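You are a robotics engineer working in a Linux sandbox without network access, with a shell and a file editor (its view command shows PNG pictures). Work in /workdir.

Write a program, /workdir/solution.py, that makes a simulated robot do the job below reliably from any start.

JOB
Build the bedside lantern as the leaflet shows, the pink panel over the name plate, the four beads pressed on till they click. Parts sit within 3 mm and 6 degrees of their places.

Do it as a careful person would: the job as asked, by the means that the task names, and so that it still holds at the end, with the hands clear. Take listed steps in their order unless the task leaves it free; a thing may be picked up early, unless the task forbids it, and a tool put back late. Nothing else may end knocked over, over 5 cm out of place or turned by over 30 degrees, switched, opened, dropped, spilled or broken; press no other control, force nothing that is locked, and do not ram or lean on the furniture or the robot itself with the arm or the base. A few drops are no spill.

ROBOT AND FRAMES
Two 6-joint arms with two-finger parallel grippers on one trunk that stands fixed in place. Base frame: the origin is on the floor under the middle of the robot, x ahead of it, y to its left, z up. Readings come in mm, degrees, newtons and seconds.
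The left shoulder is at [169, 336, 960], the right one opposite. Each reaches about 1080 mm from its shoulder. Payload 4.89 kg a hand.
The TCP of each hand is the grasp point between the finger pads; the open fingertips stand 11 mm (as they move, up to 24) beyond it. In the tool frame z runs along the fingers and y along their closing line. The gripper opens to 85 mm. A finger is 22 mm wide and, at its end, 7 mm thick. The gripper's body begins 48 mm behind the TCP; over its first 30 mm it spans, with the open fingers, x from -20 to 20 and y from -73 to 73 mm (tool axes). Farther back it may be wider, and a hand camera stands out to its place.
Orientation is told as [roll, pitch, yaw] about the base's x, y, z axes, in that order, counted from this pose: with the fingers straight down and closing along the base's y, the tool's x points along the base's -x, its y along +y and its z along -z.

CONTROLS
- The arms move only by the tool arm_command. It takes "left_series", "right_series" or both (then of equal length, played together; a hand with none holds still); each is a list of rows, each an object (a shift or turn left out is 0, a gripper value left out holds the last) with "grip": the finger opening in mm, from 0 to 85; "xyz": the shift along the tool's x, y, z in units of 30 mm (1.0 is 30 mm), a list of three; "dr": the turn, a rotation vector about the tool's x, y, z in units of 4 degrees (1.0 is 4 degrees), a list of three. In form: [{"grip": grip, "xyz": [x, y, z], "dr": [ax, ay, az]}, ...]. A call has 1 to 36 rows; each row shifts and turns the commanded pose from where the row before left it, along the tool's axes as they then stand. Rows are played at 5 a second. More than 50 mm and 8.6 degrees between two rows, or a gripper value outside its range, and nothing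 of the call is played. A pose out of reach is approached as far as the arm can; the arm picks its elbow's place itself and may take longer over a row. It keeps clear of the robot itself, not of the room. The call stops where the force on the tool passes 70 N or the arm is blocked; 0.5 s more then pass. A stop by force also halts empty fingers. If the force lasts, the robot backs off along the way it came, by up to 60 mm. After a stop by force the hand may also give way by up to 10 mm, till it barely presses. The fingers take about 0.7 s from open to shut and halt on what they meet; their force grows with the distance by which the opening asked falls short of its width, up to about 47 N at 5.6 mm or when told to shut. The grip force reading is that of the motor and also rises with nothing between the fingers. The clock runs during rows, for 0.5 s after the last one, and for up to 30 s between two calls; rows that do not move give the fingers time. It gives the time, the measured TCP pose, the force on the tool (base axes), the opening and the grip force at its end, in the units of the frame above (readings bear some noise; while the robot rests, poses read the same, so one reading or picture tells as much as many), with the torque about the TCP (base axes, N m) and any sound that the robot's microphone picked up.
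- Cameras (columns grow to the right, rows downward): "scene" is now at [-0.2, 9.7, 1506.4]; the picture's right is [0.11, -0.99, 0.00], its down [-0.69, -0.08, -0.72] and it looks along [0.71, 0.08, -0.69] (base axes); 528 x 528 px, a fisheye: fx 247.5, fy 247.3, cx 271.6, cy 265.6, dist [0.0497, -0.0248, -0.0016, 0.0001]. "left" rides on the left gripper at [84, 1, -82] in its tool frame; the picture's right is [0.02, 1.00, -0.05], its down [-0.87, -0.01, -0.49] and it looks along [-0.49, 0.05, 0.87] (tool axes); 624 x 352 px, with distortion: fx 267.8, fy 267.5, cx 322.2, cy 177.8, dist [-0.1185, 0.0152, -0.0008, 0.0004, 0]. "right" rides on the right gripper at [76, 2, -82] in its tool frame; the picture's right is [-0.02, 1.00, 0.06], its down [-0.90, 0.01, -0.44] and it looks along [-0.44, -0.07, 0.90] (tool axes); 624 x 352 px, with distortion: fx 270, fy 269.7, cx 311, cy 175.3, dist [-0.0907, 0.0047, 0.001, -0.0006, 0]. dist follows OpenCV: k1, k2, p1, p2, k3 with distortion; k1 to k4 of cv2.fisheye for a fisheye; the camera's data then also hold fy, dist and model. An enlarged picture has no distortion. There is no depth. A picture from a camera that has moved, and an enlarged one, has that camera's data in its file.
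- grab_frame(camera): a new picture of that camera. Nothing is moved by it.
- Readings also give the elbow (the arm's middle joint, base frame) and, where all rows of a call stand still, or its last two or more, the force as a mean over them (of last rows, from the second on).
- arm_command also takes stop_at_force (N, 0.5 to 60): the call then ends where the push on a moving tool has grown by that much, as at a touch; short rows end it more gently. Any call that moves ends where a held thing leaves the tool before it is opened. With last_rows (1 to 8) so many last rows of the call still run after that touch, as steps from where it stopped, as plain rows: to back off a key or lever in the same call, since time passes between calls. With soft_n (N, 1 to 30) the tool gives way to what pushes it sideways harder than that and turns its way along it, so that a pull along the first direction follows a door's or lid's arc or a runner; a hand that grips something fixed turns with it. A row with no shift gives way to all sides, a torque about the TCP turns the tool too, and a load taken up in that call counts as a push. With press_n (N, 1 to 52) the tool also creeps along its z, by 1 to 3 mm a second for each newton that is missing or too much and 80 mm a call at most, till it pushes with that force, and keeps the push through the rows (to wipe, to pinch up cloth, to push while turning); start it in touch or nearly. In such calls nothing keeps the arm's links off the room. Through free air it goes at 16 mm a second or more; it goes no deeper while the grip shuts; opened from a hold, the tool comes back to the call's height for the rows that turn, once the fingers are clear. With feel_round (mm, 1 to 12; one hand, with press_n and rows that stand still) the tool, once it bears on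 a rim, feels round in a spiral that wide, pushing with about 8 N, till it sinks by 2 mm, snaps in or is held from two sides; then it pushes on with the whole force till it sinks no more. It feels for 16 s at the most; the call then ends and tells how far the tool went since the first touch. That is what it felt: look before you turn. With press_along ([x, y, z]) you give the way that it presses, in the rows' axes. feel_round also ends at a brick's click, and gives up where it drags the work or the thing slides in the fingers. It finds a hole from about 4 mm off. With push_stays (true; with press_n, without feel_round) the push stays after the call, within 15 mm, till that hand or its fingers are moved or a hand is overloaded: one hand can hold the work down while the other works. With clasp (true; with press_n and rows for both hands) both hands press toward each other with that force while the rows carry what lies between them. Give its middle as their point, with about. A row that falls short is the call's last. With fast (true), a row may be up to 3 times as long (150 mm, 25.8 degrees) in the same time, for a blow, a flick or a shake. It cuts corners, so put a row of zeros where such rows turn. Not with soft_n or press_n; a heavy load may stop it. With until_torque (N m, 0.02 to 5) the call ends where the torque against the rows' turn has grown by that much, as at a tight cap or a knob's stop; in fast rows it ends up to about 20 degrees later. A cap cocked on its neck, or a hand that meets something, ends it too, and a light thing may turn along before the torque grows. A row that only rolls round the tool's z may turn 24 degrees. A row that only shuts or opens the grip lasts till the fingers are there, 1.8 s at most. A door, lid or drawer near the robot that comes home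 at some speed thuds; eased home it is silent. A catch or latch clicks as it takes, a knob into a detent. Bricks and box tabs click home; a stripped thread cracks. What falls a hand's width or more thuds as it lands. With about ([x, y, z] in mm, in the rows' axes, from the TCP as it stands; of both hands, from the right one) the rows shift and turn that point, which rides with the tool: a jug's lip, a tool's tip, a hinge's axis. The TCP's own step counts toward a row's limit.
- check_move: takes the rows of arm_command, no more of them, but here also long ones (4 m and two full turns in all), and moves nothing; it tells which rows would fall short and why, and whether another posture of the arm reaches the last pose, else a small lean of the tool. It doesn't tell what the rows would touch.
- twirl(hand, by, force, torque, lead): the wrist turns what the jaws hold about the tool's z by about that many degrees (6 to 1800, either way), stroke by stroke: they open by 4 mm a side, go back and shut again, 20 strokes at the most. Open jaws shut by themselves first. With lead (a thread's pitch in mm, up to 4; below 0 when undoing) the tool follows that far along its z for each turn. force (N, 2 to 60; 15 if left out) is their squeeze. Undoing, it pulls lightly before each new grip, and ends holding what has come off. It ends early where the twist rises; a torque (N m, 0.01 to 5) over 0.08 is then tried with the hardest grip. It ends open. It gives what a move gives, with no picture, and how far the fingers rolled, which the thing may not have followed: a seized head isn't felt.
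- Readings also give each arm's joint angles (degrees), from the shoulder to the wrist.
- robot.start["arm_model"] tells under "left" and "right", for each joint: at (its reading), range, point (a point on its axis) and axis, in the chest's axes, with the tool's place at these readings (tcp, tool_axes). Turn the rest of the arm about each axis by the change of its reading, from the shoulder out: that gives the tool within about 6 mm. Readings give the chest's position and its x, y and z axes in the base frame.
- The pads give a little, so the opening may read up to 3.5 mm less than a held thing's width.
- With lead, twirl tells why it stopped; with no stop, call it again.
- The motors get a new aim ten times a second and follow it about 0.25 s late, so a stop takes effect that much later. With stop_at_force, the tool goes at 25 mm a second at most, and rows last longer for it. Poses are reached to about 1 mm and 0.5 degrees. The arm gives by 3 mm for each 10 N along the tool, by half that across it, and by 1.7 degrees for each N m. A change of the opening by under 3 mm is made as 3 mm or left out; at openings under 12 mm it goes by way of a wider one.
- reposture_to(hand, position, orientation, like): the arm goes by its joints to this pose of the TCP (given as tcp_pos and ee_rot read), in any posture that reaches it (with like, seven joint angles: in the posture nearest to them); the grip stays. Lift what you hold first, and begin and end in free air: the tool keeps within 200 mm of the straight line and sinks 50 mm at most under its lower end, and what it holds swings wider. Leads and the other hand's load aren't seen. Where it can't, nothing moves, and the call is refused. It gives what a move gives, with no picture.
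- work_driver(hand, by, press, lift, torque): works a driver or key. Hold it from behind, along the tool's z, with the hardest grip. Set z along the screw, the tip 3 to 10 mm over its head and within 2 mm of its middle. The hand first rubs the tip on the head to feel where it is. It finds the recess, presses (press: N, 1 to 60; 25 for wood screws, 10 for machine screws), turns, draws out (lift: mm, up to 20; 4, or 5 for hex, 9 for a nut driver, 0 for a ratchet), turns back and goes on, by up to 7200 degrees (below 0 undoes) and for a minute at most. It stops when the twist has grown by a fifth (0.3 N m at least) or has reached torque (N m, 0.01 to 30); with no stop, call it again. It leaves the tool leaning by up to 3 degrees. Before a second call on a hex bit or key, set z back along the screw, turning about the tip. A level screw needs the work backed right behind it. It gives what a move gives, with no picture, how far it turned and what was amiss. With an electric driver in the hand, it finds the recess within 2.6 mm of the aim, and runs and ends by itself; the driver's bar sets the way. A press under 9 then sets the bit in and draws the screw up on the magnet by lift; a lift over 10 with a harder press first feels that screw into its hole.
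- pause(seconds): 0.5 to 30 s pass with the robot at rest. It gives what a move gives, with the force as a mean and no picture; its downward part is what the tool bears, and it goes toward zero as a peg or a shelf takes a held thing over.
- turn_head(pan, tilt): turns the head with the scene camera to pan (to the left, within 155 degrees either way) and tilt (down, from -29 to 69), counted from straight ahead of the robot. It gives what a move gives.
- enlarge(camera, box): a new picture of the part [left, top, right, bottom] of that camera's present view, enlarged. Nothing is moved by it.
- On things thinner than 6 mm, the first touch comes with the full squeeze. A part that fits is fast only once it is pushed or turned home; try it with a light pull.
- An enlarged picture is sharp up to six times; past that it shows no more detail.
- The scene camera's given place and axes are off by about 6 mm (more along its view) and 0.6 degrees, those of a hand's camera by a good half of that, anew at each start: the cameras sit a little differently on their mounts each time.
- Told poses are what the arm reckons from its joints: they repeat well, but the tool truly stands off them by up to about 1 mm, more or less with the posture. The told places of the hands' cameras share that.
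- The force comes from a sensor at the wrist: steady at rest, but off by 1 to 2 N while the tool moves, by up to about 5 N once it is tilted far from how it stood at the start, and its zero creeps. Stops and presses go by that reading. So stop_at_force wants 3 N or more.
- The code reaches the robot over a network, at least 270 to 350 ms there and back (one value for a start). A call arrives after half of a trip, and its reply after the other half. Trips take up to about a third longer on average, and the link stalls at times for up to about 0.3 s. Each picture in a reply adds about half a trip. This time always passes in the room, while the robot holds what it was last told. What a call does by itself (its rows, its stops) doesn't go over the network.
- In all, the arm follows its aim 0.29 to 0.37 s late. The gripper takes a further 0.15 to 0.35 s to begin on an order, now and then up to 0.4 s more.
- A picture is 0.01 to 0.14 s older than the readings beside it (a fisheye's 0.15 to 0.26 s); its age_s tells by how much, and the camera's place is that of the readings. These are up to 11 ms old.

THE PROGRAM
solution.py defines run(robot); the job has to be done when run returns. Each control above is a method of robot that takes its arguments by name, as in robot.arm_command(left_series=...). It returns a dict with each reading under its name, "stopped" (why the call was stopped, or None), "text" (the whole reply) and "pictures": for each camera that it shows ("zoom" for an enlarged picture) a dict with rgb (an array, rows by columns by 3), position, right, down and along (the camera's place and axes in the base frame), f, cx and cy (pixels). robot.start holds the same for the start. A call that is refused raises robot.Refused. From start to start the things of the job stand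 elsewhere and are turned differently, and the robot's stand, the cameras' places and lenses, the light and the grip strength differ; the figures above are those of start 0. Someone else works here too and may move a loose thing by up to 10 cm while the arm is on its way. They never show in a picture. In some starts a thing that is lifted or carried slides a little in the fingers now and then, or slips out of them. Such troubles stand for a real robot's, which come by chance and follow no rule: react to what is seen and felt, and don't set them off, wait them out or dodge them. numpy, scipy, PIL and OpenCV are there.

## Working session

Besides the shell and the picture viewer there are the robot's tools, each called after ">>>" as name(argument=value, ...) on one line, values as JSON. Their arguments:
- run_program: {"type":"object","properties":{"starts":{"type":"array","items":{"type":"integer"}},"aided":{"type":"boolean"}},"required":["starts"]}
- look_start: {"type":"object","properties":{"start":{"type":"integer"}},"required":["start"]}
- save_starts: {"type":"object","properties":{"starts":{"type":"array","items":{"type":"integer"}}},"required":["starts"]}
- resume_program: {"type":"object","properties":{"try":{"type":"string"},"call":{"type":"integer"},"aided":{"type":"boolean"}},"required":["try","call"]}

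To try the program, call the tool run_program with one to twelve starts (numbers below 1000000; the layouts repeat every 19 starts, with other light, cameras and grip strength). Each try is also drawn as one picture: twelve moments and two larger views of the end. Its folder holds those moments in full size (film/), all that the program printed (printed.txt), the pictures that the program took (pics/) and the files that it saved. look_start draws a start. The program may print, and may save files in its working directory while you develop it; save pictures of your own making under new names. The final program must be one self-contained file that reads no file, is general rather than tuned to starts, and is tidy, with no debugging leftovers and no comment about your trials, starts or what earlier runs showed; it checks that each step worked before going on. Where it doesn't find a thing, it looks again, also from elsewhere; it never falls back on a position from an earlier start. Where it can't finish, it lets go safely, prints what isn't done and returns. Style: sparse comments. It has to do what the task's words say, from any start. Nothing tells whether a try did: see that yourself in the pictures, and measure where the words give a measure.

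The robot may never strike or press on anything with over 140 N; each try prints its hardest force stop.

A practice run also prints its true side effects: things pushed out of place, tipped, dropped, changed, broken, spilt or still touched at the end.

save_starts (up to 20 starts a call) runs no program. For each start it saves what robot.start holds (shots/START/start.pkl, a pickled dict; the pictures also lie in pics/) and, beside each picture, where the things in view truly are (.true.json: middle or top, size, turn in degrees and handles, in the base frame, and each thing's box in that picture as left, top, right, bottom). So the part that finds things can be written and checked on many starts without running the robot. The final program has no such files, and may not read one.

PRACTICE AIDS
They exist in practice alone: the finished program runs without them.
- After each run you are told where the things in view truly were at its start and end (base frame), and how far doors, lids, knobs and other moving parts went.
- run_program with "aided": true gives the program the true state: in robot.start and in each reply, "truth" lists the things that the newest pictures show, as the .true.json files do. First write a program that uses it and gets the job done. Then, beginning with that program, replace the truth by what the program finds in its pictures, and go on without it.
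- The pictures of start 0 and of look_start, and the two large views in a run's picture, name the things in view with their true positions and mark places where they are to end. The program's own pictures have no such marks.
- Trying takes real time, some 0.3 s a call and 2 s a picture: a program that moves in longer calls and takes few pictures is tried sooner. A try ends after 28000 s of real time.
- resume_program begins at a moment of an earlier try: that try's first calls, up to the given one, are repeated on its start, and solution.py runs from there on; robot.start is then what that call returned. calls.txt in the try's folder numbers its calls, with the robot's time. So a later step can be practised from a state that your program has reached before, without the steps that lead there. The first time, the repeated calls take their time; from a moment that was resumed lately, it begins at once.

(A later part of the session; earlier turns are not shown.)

```bash
cd /workdir && sed -n 292,675p src/f_build.py
```

```text
                seen = None
                if self.bring_near() and arm not in self.measured and self.measure_base(arm):
                    self.measured.append(arm)
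        self.steps = steps_of(world.size, self.panels)

    # Searching

    def overlook(self, spot, half):
        """Views of a part of the table by the nearer hand, from three sides in turn."""
        arm = min(self.measured, key=lambda arm: norm(spot[:2] - arm.root[:2]) - 60 * (arm is self.active))
        cloud, outward = self.world.cloud(), arm.posture(pose(*spot))[1]
        area = spot + lathe((half, -min(half, spot[2] - self.world.level)), (0.8 * half, 0.8 * half))
        swerve = next(self.swerves)
        for turn, slant in ((0, 35), (90 + swerve, 16), (swerve - 90, 35)):
            eye = pose(*spot, pitch=-slant, yaw=outward + turn) @ pose(z=min(230 + half, 400), pitch=16)
            hand = arm.nearest(eye @ pose(*-arm.mount[:3, 3]))
            while self.room(arm, hand, 85, cloud) < 20:
                hand = arm.nearest(raised(hand, 20))
            self.travel(arm, hand, 85)
            yield arm.look(area)

    def inspect(self, thing):
        """Looks closely at a part that may lie anyhow."""
        world = self.world
        world.loose.remove(thing)
        views = list(self.overlook(thing.middle, 0.7 * KINDS[thing.kind].height * world.size + 15))
        found = world.discover_fallen(views, thing.kind, [thing.pose])
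        if found:
            found.doubtful = False

    def search(self, kind):
        """Looks for a part where it was lost, then on its tray, then all over the table."""
        world = self.world
        mates = ("roof", *PANELS) if kind in ("roof", *PANELS) else ("candle", "post", "bead")
        tray = "panel tray" if "roof" in mates else "post tray"
        spots = [(world.dropped[kind], 180)] if kind in world.dropped else []
        spots += [(thing.pose[:3, 3], 150) for thing in world.fixtures if thing.kind == tray]
        spots += [(spot + (world.base.pose[0, 3], 0, 0), 200) for spot in box((-100, 120), (0, 330, -330), (0,))]
        for spot, half in spots:
            views = []
            for view in self.overlook(np.array([*spot[:2], world.level]), half):
                views.append(view)
                in_view = view.shows(view.project(world.base.points)).all()
                if kind in world.dropped and in_view and not world.sight_lantern(view):
                    world.find_lantern(view)
                world.track(view, 10)
                world.discover(view)
                if not any(part.kind in mates for part in world.fitted) and kind not in world.dropped:
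                    world.add_trays()
                if self.at_hand(kind):
                    break
            else:
                world.discover_fallen(views, kind)
            if self.confirm(kind):
                return
        raise Stuck("it can't be found")

    def confirm(self, kind):
        for thing in self.world.known(kind):
            if thing.doubtful:
                self.inspect(thing)
        return self.at_hand(kind)

    def at_hand(self, kind):
        """The parts of a kind that may be taken next; one that was dropped has to come first."""
        known = self.world.known(kind)
        if kind in self.world.dropped and self.world.missing([kind]):
            return []
        return [thing for thing in known if thing.fallen] or known

    # Fetching

    def opening_for(self, kind):
        return KINDS[kind].width * self.world.size + (10 if kind == "bead" else 16)

    def hover(self, kind, hand):
        """Where the hand waits before it sets a part in, so that its camera sees the part and the place."""
        aside = {"candle": (25, 0, 35), "post": (25, 0, 55), "roof": (45, 0, 35), "bead": (8, 0, 26)}
        x, y, z = np.multiply(aside.get(kind, (0, 13, 142)), self.world.size)
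        outward = -np.sign(apply(inv(hand), self.world.base.pose[:3, 3])[1])
        return pose(*apply(pose(yaw=yaw_of(hand)), (x, y * outward, z))) @ hand

    def grasps(self, thing):
        """Ways to hold a part, the plainest first: (handicap, the hand's pose in the part's frame)."""
        spec, size = KINDS[thing.kind], thing.size
        if thing.fallen and thing.kind in PANELS:
            for (skew, depth), lean, share, quarter in itertools.product(
                    PINCHES, (0, 22, -22), (0, 0.4, -0.4, 0.8, -0.8), range(4)):
                shift = share * (PANEL_HALF, PANEL_TOP / 2)[quarter % 2] * size
                for roll in {skew, -skew}:
                    yield (4 * (22 - depth) + abs(lean) + abs(shift) / 2 + abs(wrap(quarter, 4)) * 10,
                           thing.rim(quarter) @ pose(shift, roll=roll)
                           @ pose(0, -6 * np.sign(roll), -depth, pitch=lean) @ pose(z=tip_length(3)))
            return
        for lean in (0, 12, 24, 34, 42, 48, 56, 66, 90, 108, 126) if thing.fallen else (0, 12, 24):
            sine, cosine, depth = np.sin(np.radians(lean)), np.cos(np.radians(lean)), min(10, spec.height / 4)
            if tilt_of(thing.pose) > 45 and lean:
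                depth = np.clip((spec.width * size / 2 - 1.5 - 11 * abs(cosine)) / sine, -1, depth)
            places = [(0, 0), (4, 0), (-4, 0), (0, 5)]
            if thing.kind == "post" and lean > 40:
                places += [(0, 22), (0, -25)] + [(0, -50), (0, -75)] * (lean > 60)
            for (shift, higher), pitch in itertools.product(places, {-lean, lean}):
                height = spec.tips * size + higher + depth * cosine + 11 * sine * (lean <= 66) + 6 * (lean > 66)
                yield (min(lean, 70) + 3 * abs(shift) + min(6 * abs(higher), 30),
                       pose(shift, 0, height, pitch=pitch) @ pose(z=tip_length(spec.width * size) - depth))

    def effort(self, arm, hand, higher, opening, cloud):
        """How awkward a pose of the hand is, reached from a higher one; infinite if it can't be taken."""
        fingers, floor = hand_model(opening), self.world.floor(hand[:3, 3])
        if tilt_of(hand) > 64 or not arm.reaches(hand, higher) or lowest(fingers, hand) < floor - 1:
            return np.inf
        room = min(clearance([(fingers, hand)], cloud[norm(cloud[:, :2] - hand[:2, 3], axis=1) < 300]),
                   lowest(fingers[4:], hand) - floor)
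        stretch, _, roll = arm.posture(higher)
        return (40 * np.clip(1 - room / 12, 0, 2) ** 2 + AWKWARD * (room < 0.5) + abs(roll) / 40
                + max(0, stretch - 770) / 4 + tilt_of(hand) ** 2 / 100) if room > -3 else np.inf

    def taking(self, arm, hand, thing, cloud):
        """The effort of gripping a part so; infinite if the jaws would catch something else too."""
        opening = self.opening_for(thing.kind)
        effort = self.effort(arm, hand, backed(hand, thing), opening, cloud)
        if effort == np.inf or clearance([(bite(opening), hand)], cloud) < -0.5:
            return np.inf
        return effort + self.misgiving(hand)

    def misgiving(self, hand):
        """The extra cost of a pose like one that has failed before."""
        return 80 * sum(gap(hand, T) < 25 and norm(turn_vector(inv(T) @ hand)) < 20 for T in self.failures)

    def best_turn(self, arm, kind, target, grasp, cloud):
        """The least effort of setting a part down at a pose, and its turn about its own axis for that."""
        efforts = [self.effort(arm, hand, self.hover(kind, hand), self.opening_for(kind), cloud)
                   + 12 * (kind == "post" and apply(inv(hand), self.world.base.pose[:3, 3])[0] > 0)
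                   for hand in target @ spins_of(kind) @ grasp]
        return min(efforts), spins_of(kind)[np.argmin(efforts)]

    def plan(self, kind, target=None):
        """The best hand, part and grip to take a part of that kind and bring it to a pose, or None."""
        spins, plans = spins_of(kind), []
        for thing in self.at_hand(kind):
            cloud, own = self.world.cloud(thing), []
            for (handicap, grasp), arm in itertools.product(self.grasps(thing), self.measured):
                if arm is self.measured[0] and own and min(plan.cost for plan in own) < 50 + handicap:
                    break
                taking = [self.taking(arm, hand, thing, cloud) for hand in thing.pose @ spins @ grasp]
                cost = handicap + min(taking) + norm(thing.middle - arm.root) / 15 - 35
                if cost < np.inf and target is not None:
                    cost += self.best_turn(arm, kind, target, grasp, cloud)[0]
                own.append(Plan(cost, arm, thing, spins[np.argmin(taking)], grasp, target))
            plans += [plan for plan in own if plan.cost < np.inf]
        return min(plans, key=lambda plan: plan.cost, default=None)

    def take(self, plan):
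        """Looks at the part twice on the way down and grips it."""
        world, (_, arm, thing, spin, grasp, _) = self.world, plan
        hand, flat = thing.pose @ spin @ grasp, thing.kind in PANELS
        trace("fetch", thing.kind, arm.name, "cost %.0f" % plan.cost, thing.pose[:3, 3], "yaw %.0f lean %.0f/%.0f" % (yaw_of(hand), tilt_of(hand), turn_vector(grasp)[1]))
        aside = (100 if flat else 22) * np.sign(hand[:3, 1] @ (arm.root + (0, 0, 2000) - hand[:3, 3]))
        self.travel(arm, arm.nearest(backed(hand, thing, 70) @ pose(y=aside)), self.opening_for(thing.kind))
        views = [arm.look(thing.around(50))]
        world.track(views[0], 8)
        world.discover(views[0])
        if not thing.sure or thing not in world.loose:
            raise Setback("it isn't where it was seen")
        self.travel(arm, backed(thing.pose @ spin @ grasp, thing))
        views.append(arm.look(thing.around(12)))
        thing.refit(views, world.things, 4, 1.5)
        _, support = thing.refit(views if flat else views[1:], world.things, 1, 0, 0.5)
        trace("  seen", thing.pose[:3, 3], turn_vector(pose(yaw=-yaw_of(thing.pose)) @ thing.pose), "%.2f" % support, check=thing)
        if support < 0.45:
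            thing.sure = False
            raise Setback("it isn't where it was seen")
        if flat and not thing.fallen:
            world.artwork.setdefault(thing.kind, thing.artwork(views[0]))
        hand = thing.pose @ spin @ grasp
        arm.settle(backed(hand, thing))
        if arm.feel((hand - arm.pose)[:3, 3], 5):
            if gap(arm.pose, hand) > 3.5:
                arm.move(backed(hand, thing))
                thing.doubtful = thing.fallen
                self.failures.append(hand)
                raise Setback("the fingers met something")
            arm.move(raised(arm.pose, 1.5))
        in_hand = inv(grasp)
        in_hand[[0, 2], 3] = (inv(arm.pose) @ thing.pose)[[0, 2], 3]
        self.grip(arm, thing, flush(inv(arm.pose) @ thing.pose @ spin) if flat and thing.fallen else in_hand)

    def grip(self, arm, thing, in_hand):
        opening, width = arm.opening, KINDS[thing.kind].width * thing.size
        askew = thing.kind in PANELS and abs(arm.pose[:3, 1] @ thing.pose[:3, 1]) < 0.97
        arm.grip(0)
        if not max(width - 4, 1.2) < arm.opening < width + (14 if askew else 2):
            trace("  opening", arm.opening)
            self.failures.append(arm.pose)
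            arm.grip(opening)
            arm.move(backed(arm.pose, thing))
            thing.sure = False
            raise Setback("the grip missed")
        self.world.loose.remove(thing)
        self.world.held, self.in_hand, thing.pose = thing, in_hand, arm.pose @ in_hand
        arm.least_opening = min(arm.opening, width) / 2

    def fetch(self, plan):
        self.take(plan)
        lift = plan.thing.pose[:3, 2] if tilt_of(plan.thing.pose) < 15 else np.array([0, 0, 1])
        plan.arm.move(pose(*(30 * lift)) @ plan.arm.pose, step=15)

    def sight_held(self, arm, views):
        """Fits how the part sits between the fingers, down which it may have slid."""
        thing, pad, fits = self.world.held, arm.pose @ pose(z=-10), []
        spread = (0.5, 0.4, 2.5, 0.2, 1.5 + thing.fallen, 1.5 if thing.kind == "roof" else 0.2)
        if thing.kind in PANELS:
            spread = (0.4 + thing.fallen, 0.4, 2.5, 0.2, 0.4, 0.2)
        for slide in (0, *range(-6, int(KINDS[thing.kind].height - KINDS[thing.kind].tips), 4)):
            def place(x):
                return pad @ pose(*x) @ inv(pad) @ raised(arm.pose @ self.in_hand, -slide)

            x, outlines = fit([(view, thing.model, place, ()) for view in views], spread, 5)
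            visible, support = judge(outlines, place(x))
            fits.append((support * min(1, visible / 0.4) + 0.1 * (slide == 0), place(x)))
        support, thing.pose = max(fits, key=lambda entry: entry[0])
        trace("  held", (inv(arm.pose) @ thing.pose - self.in_hand)[:3, 3], turn_vector(inv(arm.pose) @ thing.pose @ inv(self.in_hand)), "%.2f/%.2f" % (fits[0][0], support), check=thing)
        self.in_hand = inv(arm.pose) @ thing.pose

    def release(self, arm):
        thing, self.world.held = self.world.held, None
        thing.pose = arm.pose @ self.in_hand
        arm.grip(self.opening_for(thing.kind))
        arm.move(backed(arm.pose, thing), arm.nearest(backed(arm.pose, thing, 30)))

    def set_down(self, arm, target):
        """Puts the held part down gently at a pose off the lantern."""
        thing, hand = self.world.held, target @ inv(self.in_hand)
        trace("SET DOWN", thing.kind, target[:3, 3], target[:3, 2])
        self.travel(arm, raised(hand, 32))
        arm.settle(raised(hand, 32), self.in_hand[:3, 3])
        if arm.sink(hand[2, 3] - 8, 5, 3) and gap(arm.pose, hand) > 9:
            arm.feel_round()
        self.world.loose.append(thing)
        thing.doubtful = thing.fallen
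        self.release(arm)

    def aside(self, thing, rest):
        """A pose for a part on a free spot of the table."""
        world, model = self.world, Thing(thing.kind, thing.size, rest)
        spots = box(np.arange(420, 900, 20), np.arange(-400, 401, 20), (world.level,))
        room = np.minimum(KDTree(world.cloud(thing)[:, :2]).query(spots[:, :2])[0], world.inset(spots))
        spot = spots[np.argmax(np.minimum(room, 90) - spots[:, 0] / 10)]
        return pose(*(spot - model.middle)[:2], world.floor(spot) - lowest(*model.body)) @ rest

    # Picking up what has fallen

    def plan_tipping(self, panel):
        """The best way to tip a panel up, with the other hand as its stop, or None."""
        cloud, options = self.world.cloud(panel), []
        for quarter, corner, spin, arm in itertools.product(range(4), (1, -1), (0, 180), self.arms):
            pivot, path, in_hand = tipping_path(panel, quarter, corner, spin)
            if -5 < (panel.middle - pivot[:3, 3])[2] < 20:
                cost = max(self.effort(arm, raised(T, 2), raised(T, 60), TIPPING_GAP, cloud) for T in path[1::6])
                cost += 100 * abs(pivot[2, 0]) + 10 * abs(wrap(quarter, 4)) + self.misgiving(path[0]) + 40
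                options.append((cost, arm, path, in_hand, pivot))
        best = None
        for cost, arm, path, in_hand, pivot in sorted(options, key=lambda option: option[0]):
            if cost < (best.cost if best else np.inf):
                effort, stop = self.plan_stop(self.other(arm), pivot, path, cloud)
                cost += effort + 3 * max(0, -self.world.inset(pivot[:3, 3]))
                if cost < (best.cost if best else np.inf):
                    best = Tipping(cost, arm, path, in_hand, stop)
        return best

    def plan_stop(self, helper, pivot, path, cloud):
        """The least effort and the pose for shut fingers at the far edge, clear of the tipping hand."""
        hands = [pivot @ pose(z=-10, roll=-90 - lean) @ pose(pitch=pitch) @ pose(z=tip_length(0), yaw=spin)
                 for lean in (3, 24, 34, 44) for pitch in (0, 20, -20, 40, -40) for spin in (0, 180)]
        hands = [raised(hand, pivot[2, 3] + 1 - lowest(hand_model(0), hand)) for hand in hands]
        efforts = [self.effort(helper, hand, raised(hand, 60), 0, cloud) for hand in hands]
        links = KDTree(np.vstack([self.other(helper).links(T) for T in path[1::5]]))
        for effort, hand in sorted(zip(efforts, hands), key=lambda entry: entry[0]):
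            if effort < np.inf and links.query(helper.links(hand))[0].min() > 150:
                if clearance([(hand_model(TIPPING_GAP), T) for T in path[1::5]], Thing("hand", 1.0, hand).cloud) > 15:
                    return effort, hand
        return np.inf, None

    def tip_up(self, panel, tipping):
        """Tips a lying panel up between the fingers and grips it."""
        _, arm, path, in_hand, stop = tipping
        helper, inward = self.other(arm), (path[1] - path[0])[:3, 3]
        trace("TIP UP", arm.name, "cost %.0f" % tipping.cost, round(tilt_of(stop)))
        self.failures.append(path[0])
        panel.doubtful = True
        self.travel(helper, raised(stop, 30), 0)
        helper.sink(stop[2, 3] - 15, 4, 3)
        helper.play([{}] * 6, press_n=8, press_along=helper.downward())
        try:
            with self.staying(helper):
                self.travel(arm, raised(path[0], 30), TIPPING_GAP)
                arm.sink(path[0][2, 3] - 5, 4, 2)
                met = arm.feel(5 * inward, 4, 1.5)
                shift = pose(*(arm.pose - path[1])[:3, 3])
                trace("  met", met, shift[:3, 3], arm.force)
                if not met or not arm.follow([shift @ T for T in path[2:]], stop_at_force=25):
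                    arm.move(pose(*-inward) @ arm.pose, pose(*-inward) @ arm.pose @ pose(z=40), step=15)
                    raise Setback("it can't be tipped up")
                self.grip(arm, panel, in_hand)
        finally:
            helper.move(raised(pose(*inward) @ helper.pose, 5), pose(*inward) @ helper.pose @ pose(z=50))

    def plan_drag(self, thing, shift):
        """The least effort, the arm and the pose for shut fingers that slide a part along."""
        cloud, options = self.world.cloud(thing), []
        top = thing.middle + (0, 0, KINDS[thing.kind].width * thing.size / 2)
        leans = [(0, 0), *itertools.product((15, 30), range(0, 360, 45))]
        for arm, (lean, toward), yaw, ahead in itertools.product(
                self.measured, leans, range(0, 360, 30), {0, 25 * (thing.kind in PANELS)}):
            hand = (pose(*(top + ahead * shift / norm(shift)), pitch=lean, yaw=toward)
                    @ pose(z=tip_length(0) + lean / 8 + 2, yaw=yaw))
            ends = (hand, pose(*shift) @ hand)
            options.append((max(self.effort(arm, T, raised(T, 60), 0, cloud) for T in ends) + ahead, arm, hand))
        return min(options, key=lambda option: option[0])

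    def drag(self, thing, shift):
        """Slides a part along by pressing on it, if it can be reached; tells whether it could."""
        cost, arm, hand = self.plan_drag(thing, shift)
        trace("DRAG", shift, arm.name, "cost %.0f" % cost, round(tilt_of(hand)))
        if cost > AWKWARD:
            return False
        thing.doubtful = True
        self.travel(arm, raised(hand, 20), 0)
        arm.sink(hand[2, 3] - 20, 4, 2)
        arm.follow(arm.line(arm.pose, pose(*shift) @ arm.pose, 5), press_n=4, press_along=arm.downward())
        arm.move(raised(arm.pose, 40))
        thing.pose = pose(*shift) @ thing.pose
        return True

    def turn_over(self, arm):
        """Passes a panel from hand to hand, an edge further each time, till it's held by its top; gives that arm."""
        world, panel = self.world, self.world.held
        meeting = np.array([world.base.pose[0, 3] - 60, 0, world.level + 310])
        for _ in range(5):
            taker, angle = self.other(arm), heading(self.in_hand[2, [2, 0]])
            toward = angle - np.copysign(90, angle)
            lean = wrap(toward, 90) - np.clip(wrap(toward, 90), -12, 12)
            grasp = panel.rim(round(toward / 90)) @ pose(z=-18, pitch=lean) @ pose(z=tip_length(3) - 10)
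            hand = min((pose(roll=-45 * arm.side) @ pose(yaw=yaw) for yaw in (90, -90)),
                       key=lambda T: tilt_of(T @ self.in_hand @ grasp))
            panel.pose = hand @ self.in_hand
            grasp = grasp @ pose(yaw=180 * ((panel.pose @ grasp)[2, 0] < 0))
            self.travel(arm, pose(*(meeting - panel.middle)) @ hand)
            with self.staying(arm):
                if not self.sight_face(arm, grasp):
                    continue
                if abs(angle) < 26:
                    return arm
                world.loose.append(panel)
                try:
                    panel.sure = True
                    self.take(Plan(0, taker, panel, np.eye(4), grasp, None))
                except Setback:
                    trace("HANDOVER FAILED")
                    world.loose = [thing for thing in world.loose if thing.kind != panel.kind]
                    continue
            arm.grip(self.opening_for(panel.kind))
            arm.move(arm.pose @ pose(z=70))
            arm = taker
        raise Stuck("it can't be turned the right way up")

    def sight_face(self, arm, grasp):
        """Fits how a panel sits in one hand with the other hand's camera; tells whether it could."""
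        panel, start = self.world.held, arm.pose @ self.in_hand
        panel.pose, looker = start, self.other(arm)
        hand = min((start @ grasp @ pose(roll=roll) @ pose(z=110) for roll in (35, -35)), key=lambda T: T[0, 3])
        self.travel(looker, looker.nearest(hand), 85)

        def place(x):
            return arm.pose @ pose(*x[:3], pitch=x[3]) @ self.in_hand

        items = [(looker.look(panel.around(30)), panel.model, place, panel.blockers(self.world.things))]
        x, outlines = fit(items, (12, 0.5, 12, 10), 25)
        _, support = judge(outlines, place(x))
        if support > 0.6:
            panel.pose = place(x)
            self.in_hand = inv(arm.pose) @ panel.pose
        trace("  face", x, "%.2f" % support, check=panel)
        return support > 0.6
```

```bash
cd /workdir && cat src/d_world.py src/e_robot.py
```

```text
class World:
    """What is known of the table: the lantern so far, the loose parts, the trays and the leaflet."""

    def __init__(self, base):
        self.base, self.level = base, base.pose[2, 3]
        self.fitted, self.loose, self.fixtures = [], [], []
        self.held, self.dropped, self.artwork = None, {}, {}

    @property
    def size(self):
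        return self.base.size

    @property
    def things(self):
        return [self.base, *self.fitted, *self.loose, *self.fixtures]

    def known(self, *kinds):
        return [thing for thing in self.loose if thing.kind in kinds and thing.sure]

    def left_over(self, kind):
        used = sum(thing.kind == kind for thing in [*self.fitted, self.held] if thing)
        return (4 if kind in ("post", "bead") else 1) - used

    def missing(self, kinds=PARTS):
        return [kind for kind in kinds if len(self.known(kind)) < self.left_over(kind)]

    def track(self, view, reach):
        """Updates the loose things in view; one that isn't there any more stays as an obstacle only."""
        for thing in self.loose:
            if view.shows(view.project(thing.middle)):
                before = thing.pose
                visible, support = thing.refit([view], [t for t in self.things if t.sure], reach)
                if visible > 0.55:
                    thing.sure = support > 0.4
                if visible < 0.5 or support < 0.5:
                    thing.pose = before

    def discover(self, view):
        """Looks for missing parts that stand upright."""
        candidates = []
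        for kind in self.missing():
            height = 7 if kind == "post" else 6 if kind in PANELS else TRAY_FLOOR
            candidates += guesses(view, kind, self.size, standing(kind), self.level + height * self.size, 10)
        candidates = [thing for score, thing in sorted(candidates, key=lambda entry: -entry[0]) if score > 0.25]
        for least in (0.85, 0.76, 0.67):
            for thing in candidates + self.behind_panels(view):
                others = [other for other in self.things if other.sure]
                if not self.missing([thing.kind]) or self.taken(thing, others):
                    continue
                visible, support = thing.refit([view], others)
                quality = (support + thing.contrast(view, others)) / 2 - 0.12 * (thing.kind in PANELS)
                if visible > 0.3 and quality > least and not self.taken(thing, others):
                    trace("  found", thing.kind, thing.pose[:3, 3], "visible %.2f support %.2f quality %.2f" % (visible, support, quality))
                    thing.doubtful = thing.kind in self.dropped
                    self.add(thing)

    def behind_panels(self, view):
        """Guesses for panels that stand half hidden in the other rack."""
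        things = [Thing(kind, self.size, pose(*panel.pose[:3, 3], yaw=yaw_of(panel.pose)) @ pose(y=way * self.size))
                  for kind in self.missing(PANELS) for panel in self.known(*PANELS) for way in (-47, 47)]
        return [thing for thing in things if thing.contrast(view, self.known(*PANELS)) > 0.2]

    def discover_fallen(self, views, kind, likely=()):
        """Looks for a part that lies anyhow; gives the best match, if any."""
        others, random = [other for other in self.things if other.sure], np.random.default_rng(0)
        middle = pose(z=KINDS[kind].height * self.size / 2)
        starts, matches = [*likely, *tumbled(views, kind, self.size, others, self.level)], [(0.55, None)]
        for _ in range(4):
            for T in starts:
                thing = Thing(kind, self.size, T)
                thing.fallen = True
                visible, support = thing.refit(views, others, 6, 6, 10)
                quality = 0.7 * support + 0.3 * np.median([thing.contrast(view, others) for view in views])
                if visible > 0.3 and lowest(*thing.body) > self.level - 5 and not self.taken(thing, others):
                    matches.append((quality, thing))
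            matches.sort(key=lambda match: -match[0])
            starts = [thing.pose @ middle @ pose(*random.normal(0, (4, 4, 6, 7, 7, 20))) @ inv(middle)
                      for quality, thing in matches[:4] * 5 if thing and quality > 0.22 and matches[0][0] < 0.75]
        _, thing = matches[0]
        trace("  fallen", kind, np.sort([match[0] for match in matches])[::-1][:5], thing and (thing.middle, thing.pose[:3, 2]), check=thing)
        if thing:
            if kind == "bead" and tilt_of(thing.pose) < 15:
                thing.pose, thing.fallen = pose(*thing.middle) @ pose(z=-BEAD_TOP * self.size / 2), False
            if kind in PANELS and thing.middle[2] < self.level + 3.5:
                normal = thing.pose[:3, 1] * np.sign(thing.pose[2, 1])
                thing.pose = (pose(*thing.middle[:2], self.level + 1.5) @ turning(np.degrees(np.cross(normal, (0, 0, 1))))
                              @ pose(*-thing.middle) @ thing.pose)
            if kind in self.artwork:
                seen = sum(thing.artwork(view) for view in views)
                trace("  artwork", seen @ self.artwork[kind], seen[::-1] @ self.artwork[kind])
                if (seen[::-1] - seen) @ self.artwork[kind] > 0:
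                    thing.pose = thing.pose @ thing.rim(0) @ pose(pitch=180)
            thing.doubtful, self.dropped[kind] = True, thing.middle
            self.add(thing)
        return thing

    def add(self, thing):
        self.loose.append(thing)
        same = [other for other in self.loose if other.kind == thing.kind]
        if len(same) > self.left_over(thing.kind):
            self.loose.remove(min(same, key=lambda other: (other.sure, gap(other.pose, thing.pose))))

    @staticmethod
    def taken(thing, others):
        return any(norm(thing.middle - other.middle) < (60 if {thing.kind, other.kind} == {"roof", "base"} else 12)
                   for other in others if other.kind in KINDS)

    def add_trays(self):
        """Infers each tray from the parts that stand in its racks."""
        for name, racked, places, others, room in (
                ("post tray", ["post"], box((-78, -26, 26, 78), (85,), (0,)), ["candle", "bead"], (104, 100)),
                ("panel tray", PANELS, box((-52.5, 52.5), (56.5, 103.5), (0,)), ["roof"], (20, 20))):
            racked, others = self.known(*racked), self.known(*others)
            if len(racked) < 2 or not others:
                continue
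            places, feet = places * self.size, np.array([(*thing.pose[:2, 3], self.level) for thing in racked])

            def misfit(T):
                offsets = norm(apply(T, places) - feet[:, None], axis=2).min(1)
                outside = abs(apply(inv(T), [t.middle for t in others])[:, :2] / self.size + (0, 45)) - room
                return np.minimum(offsets, 15).sum() + np.clip(outside, 0, 15).sum()

            best = min((pose(*a, yaw=heading(b - a) - heading(d - c)) @ pose(*-c)
                        for a, b in itertools.combinations(feet, 2)
                        for c, d in itertools.permutations(places, 2)), key=misfit)
            self.fixtures = [thing for thing in self.fixtures if thing.kind != name] + [Thing(name, self.size, best)]
            for thing, foot in zip(racked, feet):
                if thing.kind == "post" and norm(apply(best, places) - foot, axis=1).min() < 8:
                    thing.pose = pose(*thing.pose[:3, 3], yaw=yaw_of(best))

    def cloud(self, but=None):
        return np.vstack([thing.cloud for thing in self.things if thing is not but])

    def floor(self, point):
        """The height of the table, or of a tray's floor, under a point."""
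        in_tray = any((abs(apply(inv(tray.pose), point)[:2]) < np.multiply((115, 135), self.size)).all()
                      for tray in self.fixtures if "tray" in tray.kind)
        return self.level + in_tray * TRAY_FLOOR * self.size

    def inset(self, points):
        """How far points lie inside the part of the table that the things on it span."""
        edges = ConvexHull(np.vstack([thing.points for thing in self.things])[:, :2]).equations
        return -(points[..., :2] @ edges[:, :2].T + edges[:, 2]).max(-1)

    def sight_lantern(self, view, reach=3.0):
        """Fits the base and the play of the parts on it; tells whether they are there."""
        parts, start = [self.base, *self.fitted], raised(self.base.pose, self.level - self.base.pose[2, 3])
        spread = np.concatenate([(2, 2, 0.4, 0, 0, 1.5), *(PLAY[part.kind] for part in self.fitted)])

        def placer(index):
            if index == 0:
                return lambda x: start @ pose(*x[:6])
            return lambda x: start @ pose(*x[:6]) @ parts[index].slot @ pose(*x[6 * index:6 * index + 6])

        others = [thing for thing in [*self.things, self.held] if thing]
        items = [(view, part.model, placer(i), part.blockers(others)) for i, part in enumerate(parts)]
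        x, outlines = fit(items, spread, reach)
        poses = [item[2](x) for item in items]
        shares = [outline.weights.sum() for outline in outlines]
        support = np.dot(shares, [o.support(T) for o, T in zip(outlines, poses)]) / (sum(shares) + 1)
        trace("  lantern %.2f" % support, x[:6], " ".join(p.kind[:2] + "%.1f/%.2f" % judge([o], T) for p, o, T in zip(parts, outlines, poses) if o.visible > 0.1))
        if support < 0.4 or sum(shares) < 25:
            return sum(shares) < 25
        for part, T, outline in zip(parts, poses, outlines):
            part.pose = T
            if outline.visible > 0.15:
                part.seated = outline.support(T) > (0.12 if part.seated else 0.4)
        return True

    def find_lantern(self, view):
        """Looks for the lantern round its last place; tells whether it was found."""
        parts, others = [self.base, *self.fitted], [thing for thing in [self.base, *self.fitted, self.held] if thing]

        def best_changes(reach, step, turn, count):
            middle = self.base.pose[:3, 3]
            shifts, turns = np.arange(-reach, reach + 1, step), np.arange(-turn, turn + 1, step)
            changes = np.array([pose(*middle + (x, y, 0), yaw=yaw) for x, y, yaw in box(shifts, shifts, turns)])
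            changes, scores = changes @ pose(*-middle), 0
            for part in parts:
                outline = Outline(view, *part.body, part.blockers(others), spacing=12)
                scores += outline.scores(changes @ part.pose, 0.8 * step) * len(outline.points)
            return changes[np.argsort(-scores)[:count]]

        for change in best_changes(126, 6, 42, 30)[::5]:
            self.shift_lantern(change)
            finer, = best_changes(12, 2, 10, 1)
            self.shift_lantern(finer)
            if view.shows(view.project(self.base.middle)) and self.sight_lantern(view):
                return True
            self.shift_lantern(inv(finer @ change))
        return False

    def shift_lantern(self, change):
        for part in [self.base, *self.fitted]:
            part.pose = change @ part.pose

    def mouth(self, slot):
        """A slot's pose as the tops of the posts round it now stand."""
        T = self.base.pose @ slot
        top = (0, 0, (POST_TOP + 6) * self.size)
        posts = [part for part in self.fitted
                 if part.kind == "post" and norm((part.slot - slot)[:2, 3]) < 1.5 * PITCH * self.size]
        if not posts:
            return T
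        meant = apply(inv(slot), [apply(post.slot, top) for post in posts])[:, :2] @ (1, 1j)
        actual = apply(inv(T), [apply(post.pose, top) for post in posts])[:, :2] @ (1, 1j)
        turn = np.angle(actual @ meant.conj(), deg=True) if len(posts) > 1 else 0.0
        return T @ pose(actual.mean().real, actual.mean().imag, yaw=turn)


def clearance(bodies, cloud):
    least = 40.0
    for model, T in bodies:
        local = apply(inv(T), cloud)
        for solid in model:
            near = local[abs(local - solid.centre).max(1) < solid.radius + 40]
            if solid.normal is None and len(near):
                least = min(least, solid.distances(near).min())
    return least


# The robot

class Setback(Exception):
    """An attempt went wrong and may be made again."""


class Slipped(Setback):
    """The held part has left the fingers."""


class Stuck(Setback):
    """Another attempt is unlikely to go better."""


class Camera:
    def __init__(self, robot, name):
        self.robot, self.name, self.lens = robot, name, robot.start["pictures"][name]
        self.correction, self.gains, self.hue_shift = np.eye(4), np.ones(3), 0.0

    def frame(self, told, points, blockers=()):
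        """An enlarged picture that just holds the points."""
        lens, local = self.lens, apply(inv(told @ self.correction), points)
        slopes = local[:, :2] / np.maximum(local[:, 2:], 5.0)
        radius = norm(slopes, axis=1, keepdims=True) + 1e-9
        bent = np.arctan(radius) if lens.get("model") == "fisheye" else np.minimum(radius, 1.6)
        bent = bent * (1 + lens["dist"][0] * bent ** 2 + lens["dist"][1] * bent ** 4)
        extent = np.array(lens["rgb"].shape[1::-1])
        pixels = np.clip((lens["cx"], lens["cy"]) + lens["f"] * slopes * bent / radius, 0, extent)
        half = extent / 2 * np.clip((np.ptp(pixels, axis=0) / extent).max(), 0.18, 1)
        middle = np.clip((pixels.min(0) + pixels.max(0)) / 2, half, extent - half)
        corners = np.round([*(middle - half), *(middle + half)]).astype(int).tolist()
        return View(self.robot.enlarge(camera=self.name, box=corners)["pictures"]["zoom"], self, blockers)

    def balance(self, view):
        """Takes out the colour cast by the picture's near-grey parts and its wood."""
        pixels, gains = view.picture["rgb"][::4, ::4].reshape(-1, 3) + 1.0, np.ones(3)
        for tolerance in (0.35, 0.2, 0.15):
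            even = pixels / gains
            grey = pixels[(np.ptp(even, axis=1) < tolerance * even.max(1)) & (abs(pixels.max(1) - 155) < 90)]
            if len(grey):
                gains = np.median(grey / grey.mean(1, keepdims=True), 0)
        self.gains = gains / TABLE_TINT
        view.refresh()
        hue, saturation, value = view.hsv.reshape(-1, 3).T
        wood = hue[(hue < 34) & (saturation > 0.3) & (saturation < 0.6) & (value > 0.15)]
        self.hue_shift = float(np.median(wood)) - 20 if len(wood) else 0.0


class Head:
    def __init__(self, robot):
        self.robot, self.camera = robot, Camera(robot, "scene")
        self.told = camera_pose(self.camera.lens)

    def turn(self, pan, tilt):
        self.robot.turn_head(pan=pan, tilt=tilt)
        self.told = camera_pose(self.robot.grab_frame(camera="scene")["pictures"]["scene"])

    def look(self, points):
        return self.camera.frame(self.told, points)


class Arm:
    REACH, ROLL = 808.0, 170.0

    def __init__(self, robot, name):
        self.robot, self.name, self.camera = robot, name, Camera(robot, name)
        self.side = 1 if name == "left" else -1
        self.root = np.array([60.0, 420.0 * self.side, 960.0])
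        self.home = pose(400, 560 * self.side, 1110, yaw=30 * self.side)
        self.least_opening, self.clicks, self.stays = None, 0, False
        self.read(robot.start)
        self.mount = inv(self.pose) @ camera_pose(self.camera.lens)

    def read(self, reply):
        self.pose = pose(*reply[self.name + "_tcp_pos"], *reply[self.name + "_ee_rot"])
        self.opening, self.force = reply[self.name + "_opening"], np.array(reply[self.name + "_ft_force"])

    def look(self, points):
        return self.camera.frame(self.pose @ self.mount, points, [(hand_model(self.opening)[:6], self.pose)])

    def posture(self, hand):
        """The arm's stretch, the heading of its plane and its wrist's roll for a pose of the hand."""
        wrist = apply(hand, (0, 0, 242)) - self.root
        radius = np.sqrt(max(wrist[:2] @ wrist[:2] - 134 ** 2, 1))
        azimuth = heading(wrist) + self.side * heading((radius, 134))
        x, y, z = (pose(yaw=-azimuth) @ hand)[:3, :3].T
        out = np.array([z[2], 0, -z[0]]) / np.hypot(z[0], z[2])
        return norm((radius, 0, wrist[2]) - 100 * out), azimuth, heading((out @ x, -out @ y))

    def links(self, hand):
        """Points along the wrist and the forearm, seen from above."""
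        chain = np.array([(0, 0, 0), (-100, 0, 0), (-100, 127, 0), (-200, 127, 0), (-300, 127, 0)])
        return apply(pose(*apply(hand, (0, 0, 242)), yaw=self.posture(hand)[1]), chain * (1, self.side, 1))[:, :2]

    def reaches(self, *hands):
        return all(200 < stretch < self.REACH and abs(roll) < self.ROLL
                   for stretch, _, roll in map(self.posture, hands))

    def nearest(self, hand):
        """A pose to look from, drawn in and turned as far as the arm needs."""
        for _ in range(6):
            stretch, azimuth, roll = self.posture(hand)
            pull = apply(pose(yaw=azimuth), (np.clip(stretch, 210, self.REACH - 2) - stretch, 0, 0))
            hand = pose(*pull) @ hand @ pose(yaw=np.clip(roll, 2 - self.ROLL, self.ROLL - 2) - roll)
        return hand

    def coordinates(self, hand):
        _, azimuth, roll = self.posture(hand)
        yaw = azimuth + roll + wrap(yaw_of(hand) - azimuth - roll)
        return np.r_[hand[:3, 3], turn_vector(hand @ pose(yaw=-yaw)), yaw]

    def line(self, start, end, step):
        """Poses along a straight line, turning the way that the wrist's range allows."""
        first = self.coordinates(start)
        change = self.coordinates(end) - first
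        count = int(max(norm(change[:3]) / step, norm(change[3:]) / 8.2)) + 1
        return [pose(*q[:3]) @ turning(q[3:6]) @ pose(yaw=q[6])
                for q in first + change * np.arange(1, count + 1)[:, None] / count]

    def attainable(self, goal, point=(0, 0, 0)):
        """The pose that whole steps of the drive (1 mm, half a degree) lead to, with a point of the hand kept true."""
        T = turning(np.round(2 * turn_vector(goal @ inv(self.pose))) / 2) @ self.pose
        T[:3, 3] = self.pose[:3, 3]
        return pose(*np.round(apply(goal, point) - apply(T, point))) @ T

    def play(self, rows, **options):
        """Plays rows; tells whether they ran to their end."""
        for first in range(0, len(rows), 36):
            reply = self.robot.arm_command(**{self.name + "_series": rows[first:first + 36]}, **options)
            self.read(reply)
            self.clicks += any(sound in str(reply.get("heard")) for sound in ("snap", "click"))
            if self.least_opening is not None:
                if self.opening < self.least_opening or "left the tool" in str(reply["stopped"]):
                    self.least_opening = None
                    raise Slipped("it slipped out of the fingers")
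            if reply["stopped"]:
                return False
        return True

    def follow(self, poses, grip=None, **options):
        rows = []
        for before, after in zip([self.pose, *poses], [*poses, poses[-1]]):
            change = inv(before) @ after
            count = int(max(norm(change[:3, 3]) / 49.5, norm(turn_vector(change)) / 8.55)) + 1
            turn = turn_vector(change) / count
            rows += [{"xyz": (TOOL_AXES * apply(turning(-done * turn), change[:3, 3]) / 30 / count).tolist(),
                      "dr": (TOOL_AXES * turn / 4).tolist()} for done in range(count)]
        if grip is not None:
            rows[0]["grip"] = float(grip)
        return self.play(rows, **options)

    def move(self, *goals, step=45.0, grip=None):
        poses, goals = [], [*goals[:-1], self.attainable(goals[-1])]
        for start, goal in zip([self.pose, *goals], goals):
            poses += self.line(start, goal, step) + [goal]
        if not self.follow(poses, grip):
            raise Setback("the arm was stopped on its way")

    def settle(self, goal, point=(0, 0, 0)):
        """Goes to a nearby pose as exactly as the drive can."""
        for _ in range(3):
            aim = self.attainable(goal, point)
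            if abs(apply(goal, point) - apply(self.pose, point)).max() < 0.7 and np.allclose(aim[:3, :3], self.pose[:3, :3], atol=0.01):
                break
            self.move(aim, step=15)

    def feel(self, shift, force, step=5.0):
        """Moves by a shift until the push has grown by the force; tells whether it did."""
        return not self.follow(self.line(self.pose, pose(*np.round(shift)) @ self.pose, step), stop_at_force=force)

    def sink(self, height, force, step=5.0):
        return self.feel((0, 0, height - self.pose[2, 3]), force, step)

    def downward(self):
        return (-TOOL_AXES * self.pose[2, :3]).tolist()

    def feel_round(self, width=4):
        self.play([{}, {}], press_n=9, feel_round=width, press_along=self.downward())

    def grip(self, opening):
        self.least_opening = None
        self.play([{"grip": float(opening)}, {}])
```

```bash
cd /workdir && ls; ls runs 2>/dev/null | tail -15; cat ev.sh lg.sh; cat dev/ed.py
```

```text
__pycache__
build.sh
dev
ev.sh
exp.sh
lg.sh
m.jpg
m.png
m2.jpg
mont.py
ov.py
pics
pz.py
runs
shots
solution.py
src
src_008
src_010
src_011
src_012
src_013
src_026
start0
summ.py
summ2.py
023_start96
024_start96
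025_start96
026_start115
026_start116
026_start118
026_start120
026_start123
026_start124
026_start125
026_start126
026_start127
026_start128
026_start129
026_start130
#!/bin/bash
# ev.sh run from to
grep -E '^[0-9]+ [0-9]+s ([A-Z][A-Z]|  met|  opening|  stage|  placed|fetch|  fallen|  seen|  face)' /workdir/runs/$1/printed.txt | awk -v a=${2:-150} -v b=${3:-9999} '$1>=a && $1<=b' | grep -v "${4:-XXX}" | sed -E 's/array//g; s/([0-9]\.[0-9])[0-9]/\1/g; s/  */ /g; s/^([0-9]*) [0-9]*s/\1/; s/\[ /[/g; s/ \]/]/g; s/(fallen [a-z]* \[[0-9.]*)[^]]*\]/\1]/; s/[()]//g' | cut -c1-${W:-130}
#!/bin/bash
# lg.sh run from to [exclude]
awk -v a=$2 -v b=$3 '$1>=a && $1<=b && $2 ~ /s$/' /workdir/runs/$1/printed.txt | grep -v "${4:- found }" | sed 's/  */ /g; s/^\([0-9]*\) [0-9]*s/\1/; s/\[ /[/g; s/ \]/]/g' | cut -c1-${W:-170}
class F:
    def __init__(s,p): s.p='/workdir/'+p; s.s=open(s.p).read()
    def rep(s,a,b):
        assert s.s.count(a)==1,(a,s.s.count(a)); s.s=s.s.replace(a,b); s.save()
    def between(s,a,b,new):
        i=s.s.index(a); j=s.s.index(b,i); s.s=s.s[:i]+new+s.s[j:]; s.save()
    def save(s): open(s.p,'w').write(s.s)
A,B,C,D,E,G=(F('src/'+n+'.py') for n in('a_geom','b_vision','c_find','d_world','e_robot','f_build'))
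```

```bash
cd /workdir && W=190 ./lg.sh 026_start116 205 250; cat dev/hist.py; python3 dev/hist.py 026_start116 blue 205 250
```

```text
205 lantern 0.83 [0.4 -0.08 -0.15 0. 0. -0.] ba0.4/0.95 ca0.8/0.86 po0.9/0.77 po0.9/0.71 po0.8/0.91 po0.9/0.84
205 fallen blue [0.96 0.55 0.53 0.36 0.31] (array([831.83, -19.48, 750.77]), array([0.06, -1. , 0.04])) | err [-0.17 0.52 0.77] tilt 88
205 artwork 42.753468 -13.89708
211 fallen blue [0.97 0.97 0.97 0.55 0.43] (array([831.74, -20.02, 750.92]), array([0.07, -1. , 0.03])) | err [-0.26 -0.02 0.92] tilt 88
211 artwork 46.16092 -8.664504
211 fetch blue right cost 145 [827.97 35.58 749.12] yaw 170 lean 38/21
218 seen [827.62 36.17 748.73] [84.96 23.47 0.] 0.99 | err [-0.73 0.56 0.54] tilt 88
226 face [1.36 0. -3.49 1.67] 0.98 | err [0.2 0.5 0.24] tilt 25
230 held [0.12 -0.41 0.44] [-0.05 0.08 -0.05] 0.98/0.98 | err [0.07 0.39 1.74] tilt 0
230 lantern 0.81 [-0.47 0.98 -0.03 0. 0. 0.05] ba0.3/0.94 ca0.3/1.00 po0.9/0.73 po0.4/0.76 po0.7/0.85 po0.8/0.72
235 aimed [-29.49 -26.23 115.67] | err [0.22 0.53 1.59] tilt 0
237 inserted short 45.8 [0.1 0.3 2.4]
237 RETRY blue 45.8
241 face [1.77 0.23 -3.77 2.68] 0.96 | err [0.44 0.42 0.68] tilt 27
245 held [0.77 0.07 1.63] [0.01 -0.06 -0.06] 0.99/0.99 | err [-0.16 0.17 2.] tilt 0
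245 lantern 0.81 [0.03 -0.17 -0.01 0. 0. -0.05] ba0.3/0.97 ca0.3/1.00 po0.9/0.66 po0.8/0.79 po0.8/0.81 po0.8/0.76
250 aimed [-33.96 -28.13 116.94] | err [0.15 0.37 1.61] tilt 0
import pickle,sys,numpy as np
L=pickle.load(open('/workdir/runs/%s/log.pkl'%sys.argv[1],'rb')); last=None; a,b=(int(v) for v in sys.argv[3:5]) if len(sys.argv)>3 else (0,9999); seen=0
for i,l in enumerate(L):
    if not l['out'].get('pictures'): continue
    for t in l['out'].get('truth',[]):
        if sys.argv[2] in t['name'] and a<=i<=b:
            if last is None or np.linalg.norm(np.subtract(t['centre'],last))>2.5: print(seen,'..',i,[int(v) for v in t['centre']],'yaw',int(t['yaw']),'tilt',t['tilt'],[int(v) for v in t['foot_top_z']]); last=t['centre']
            seen=i
0 .. 205 [832, -20, 750] yaw 3 tilt 88 [736, 764]
218 .. 226 [623, 2, 1044] yaw 90 tilt 25 [975, 1113]
226 .. 230 [665, 219, 975] yaw -34 tilt 0 [919, 1032]
230 .. 241 [623, 5, 1044] yaw 90 tilt 27 [975, 1113]
241 .. 245 [660, 217, 975] yaw -34 tilt 0 [919, 1031]
```

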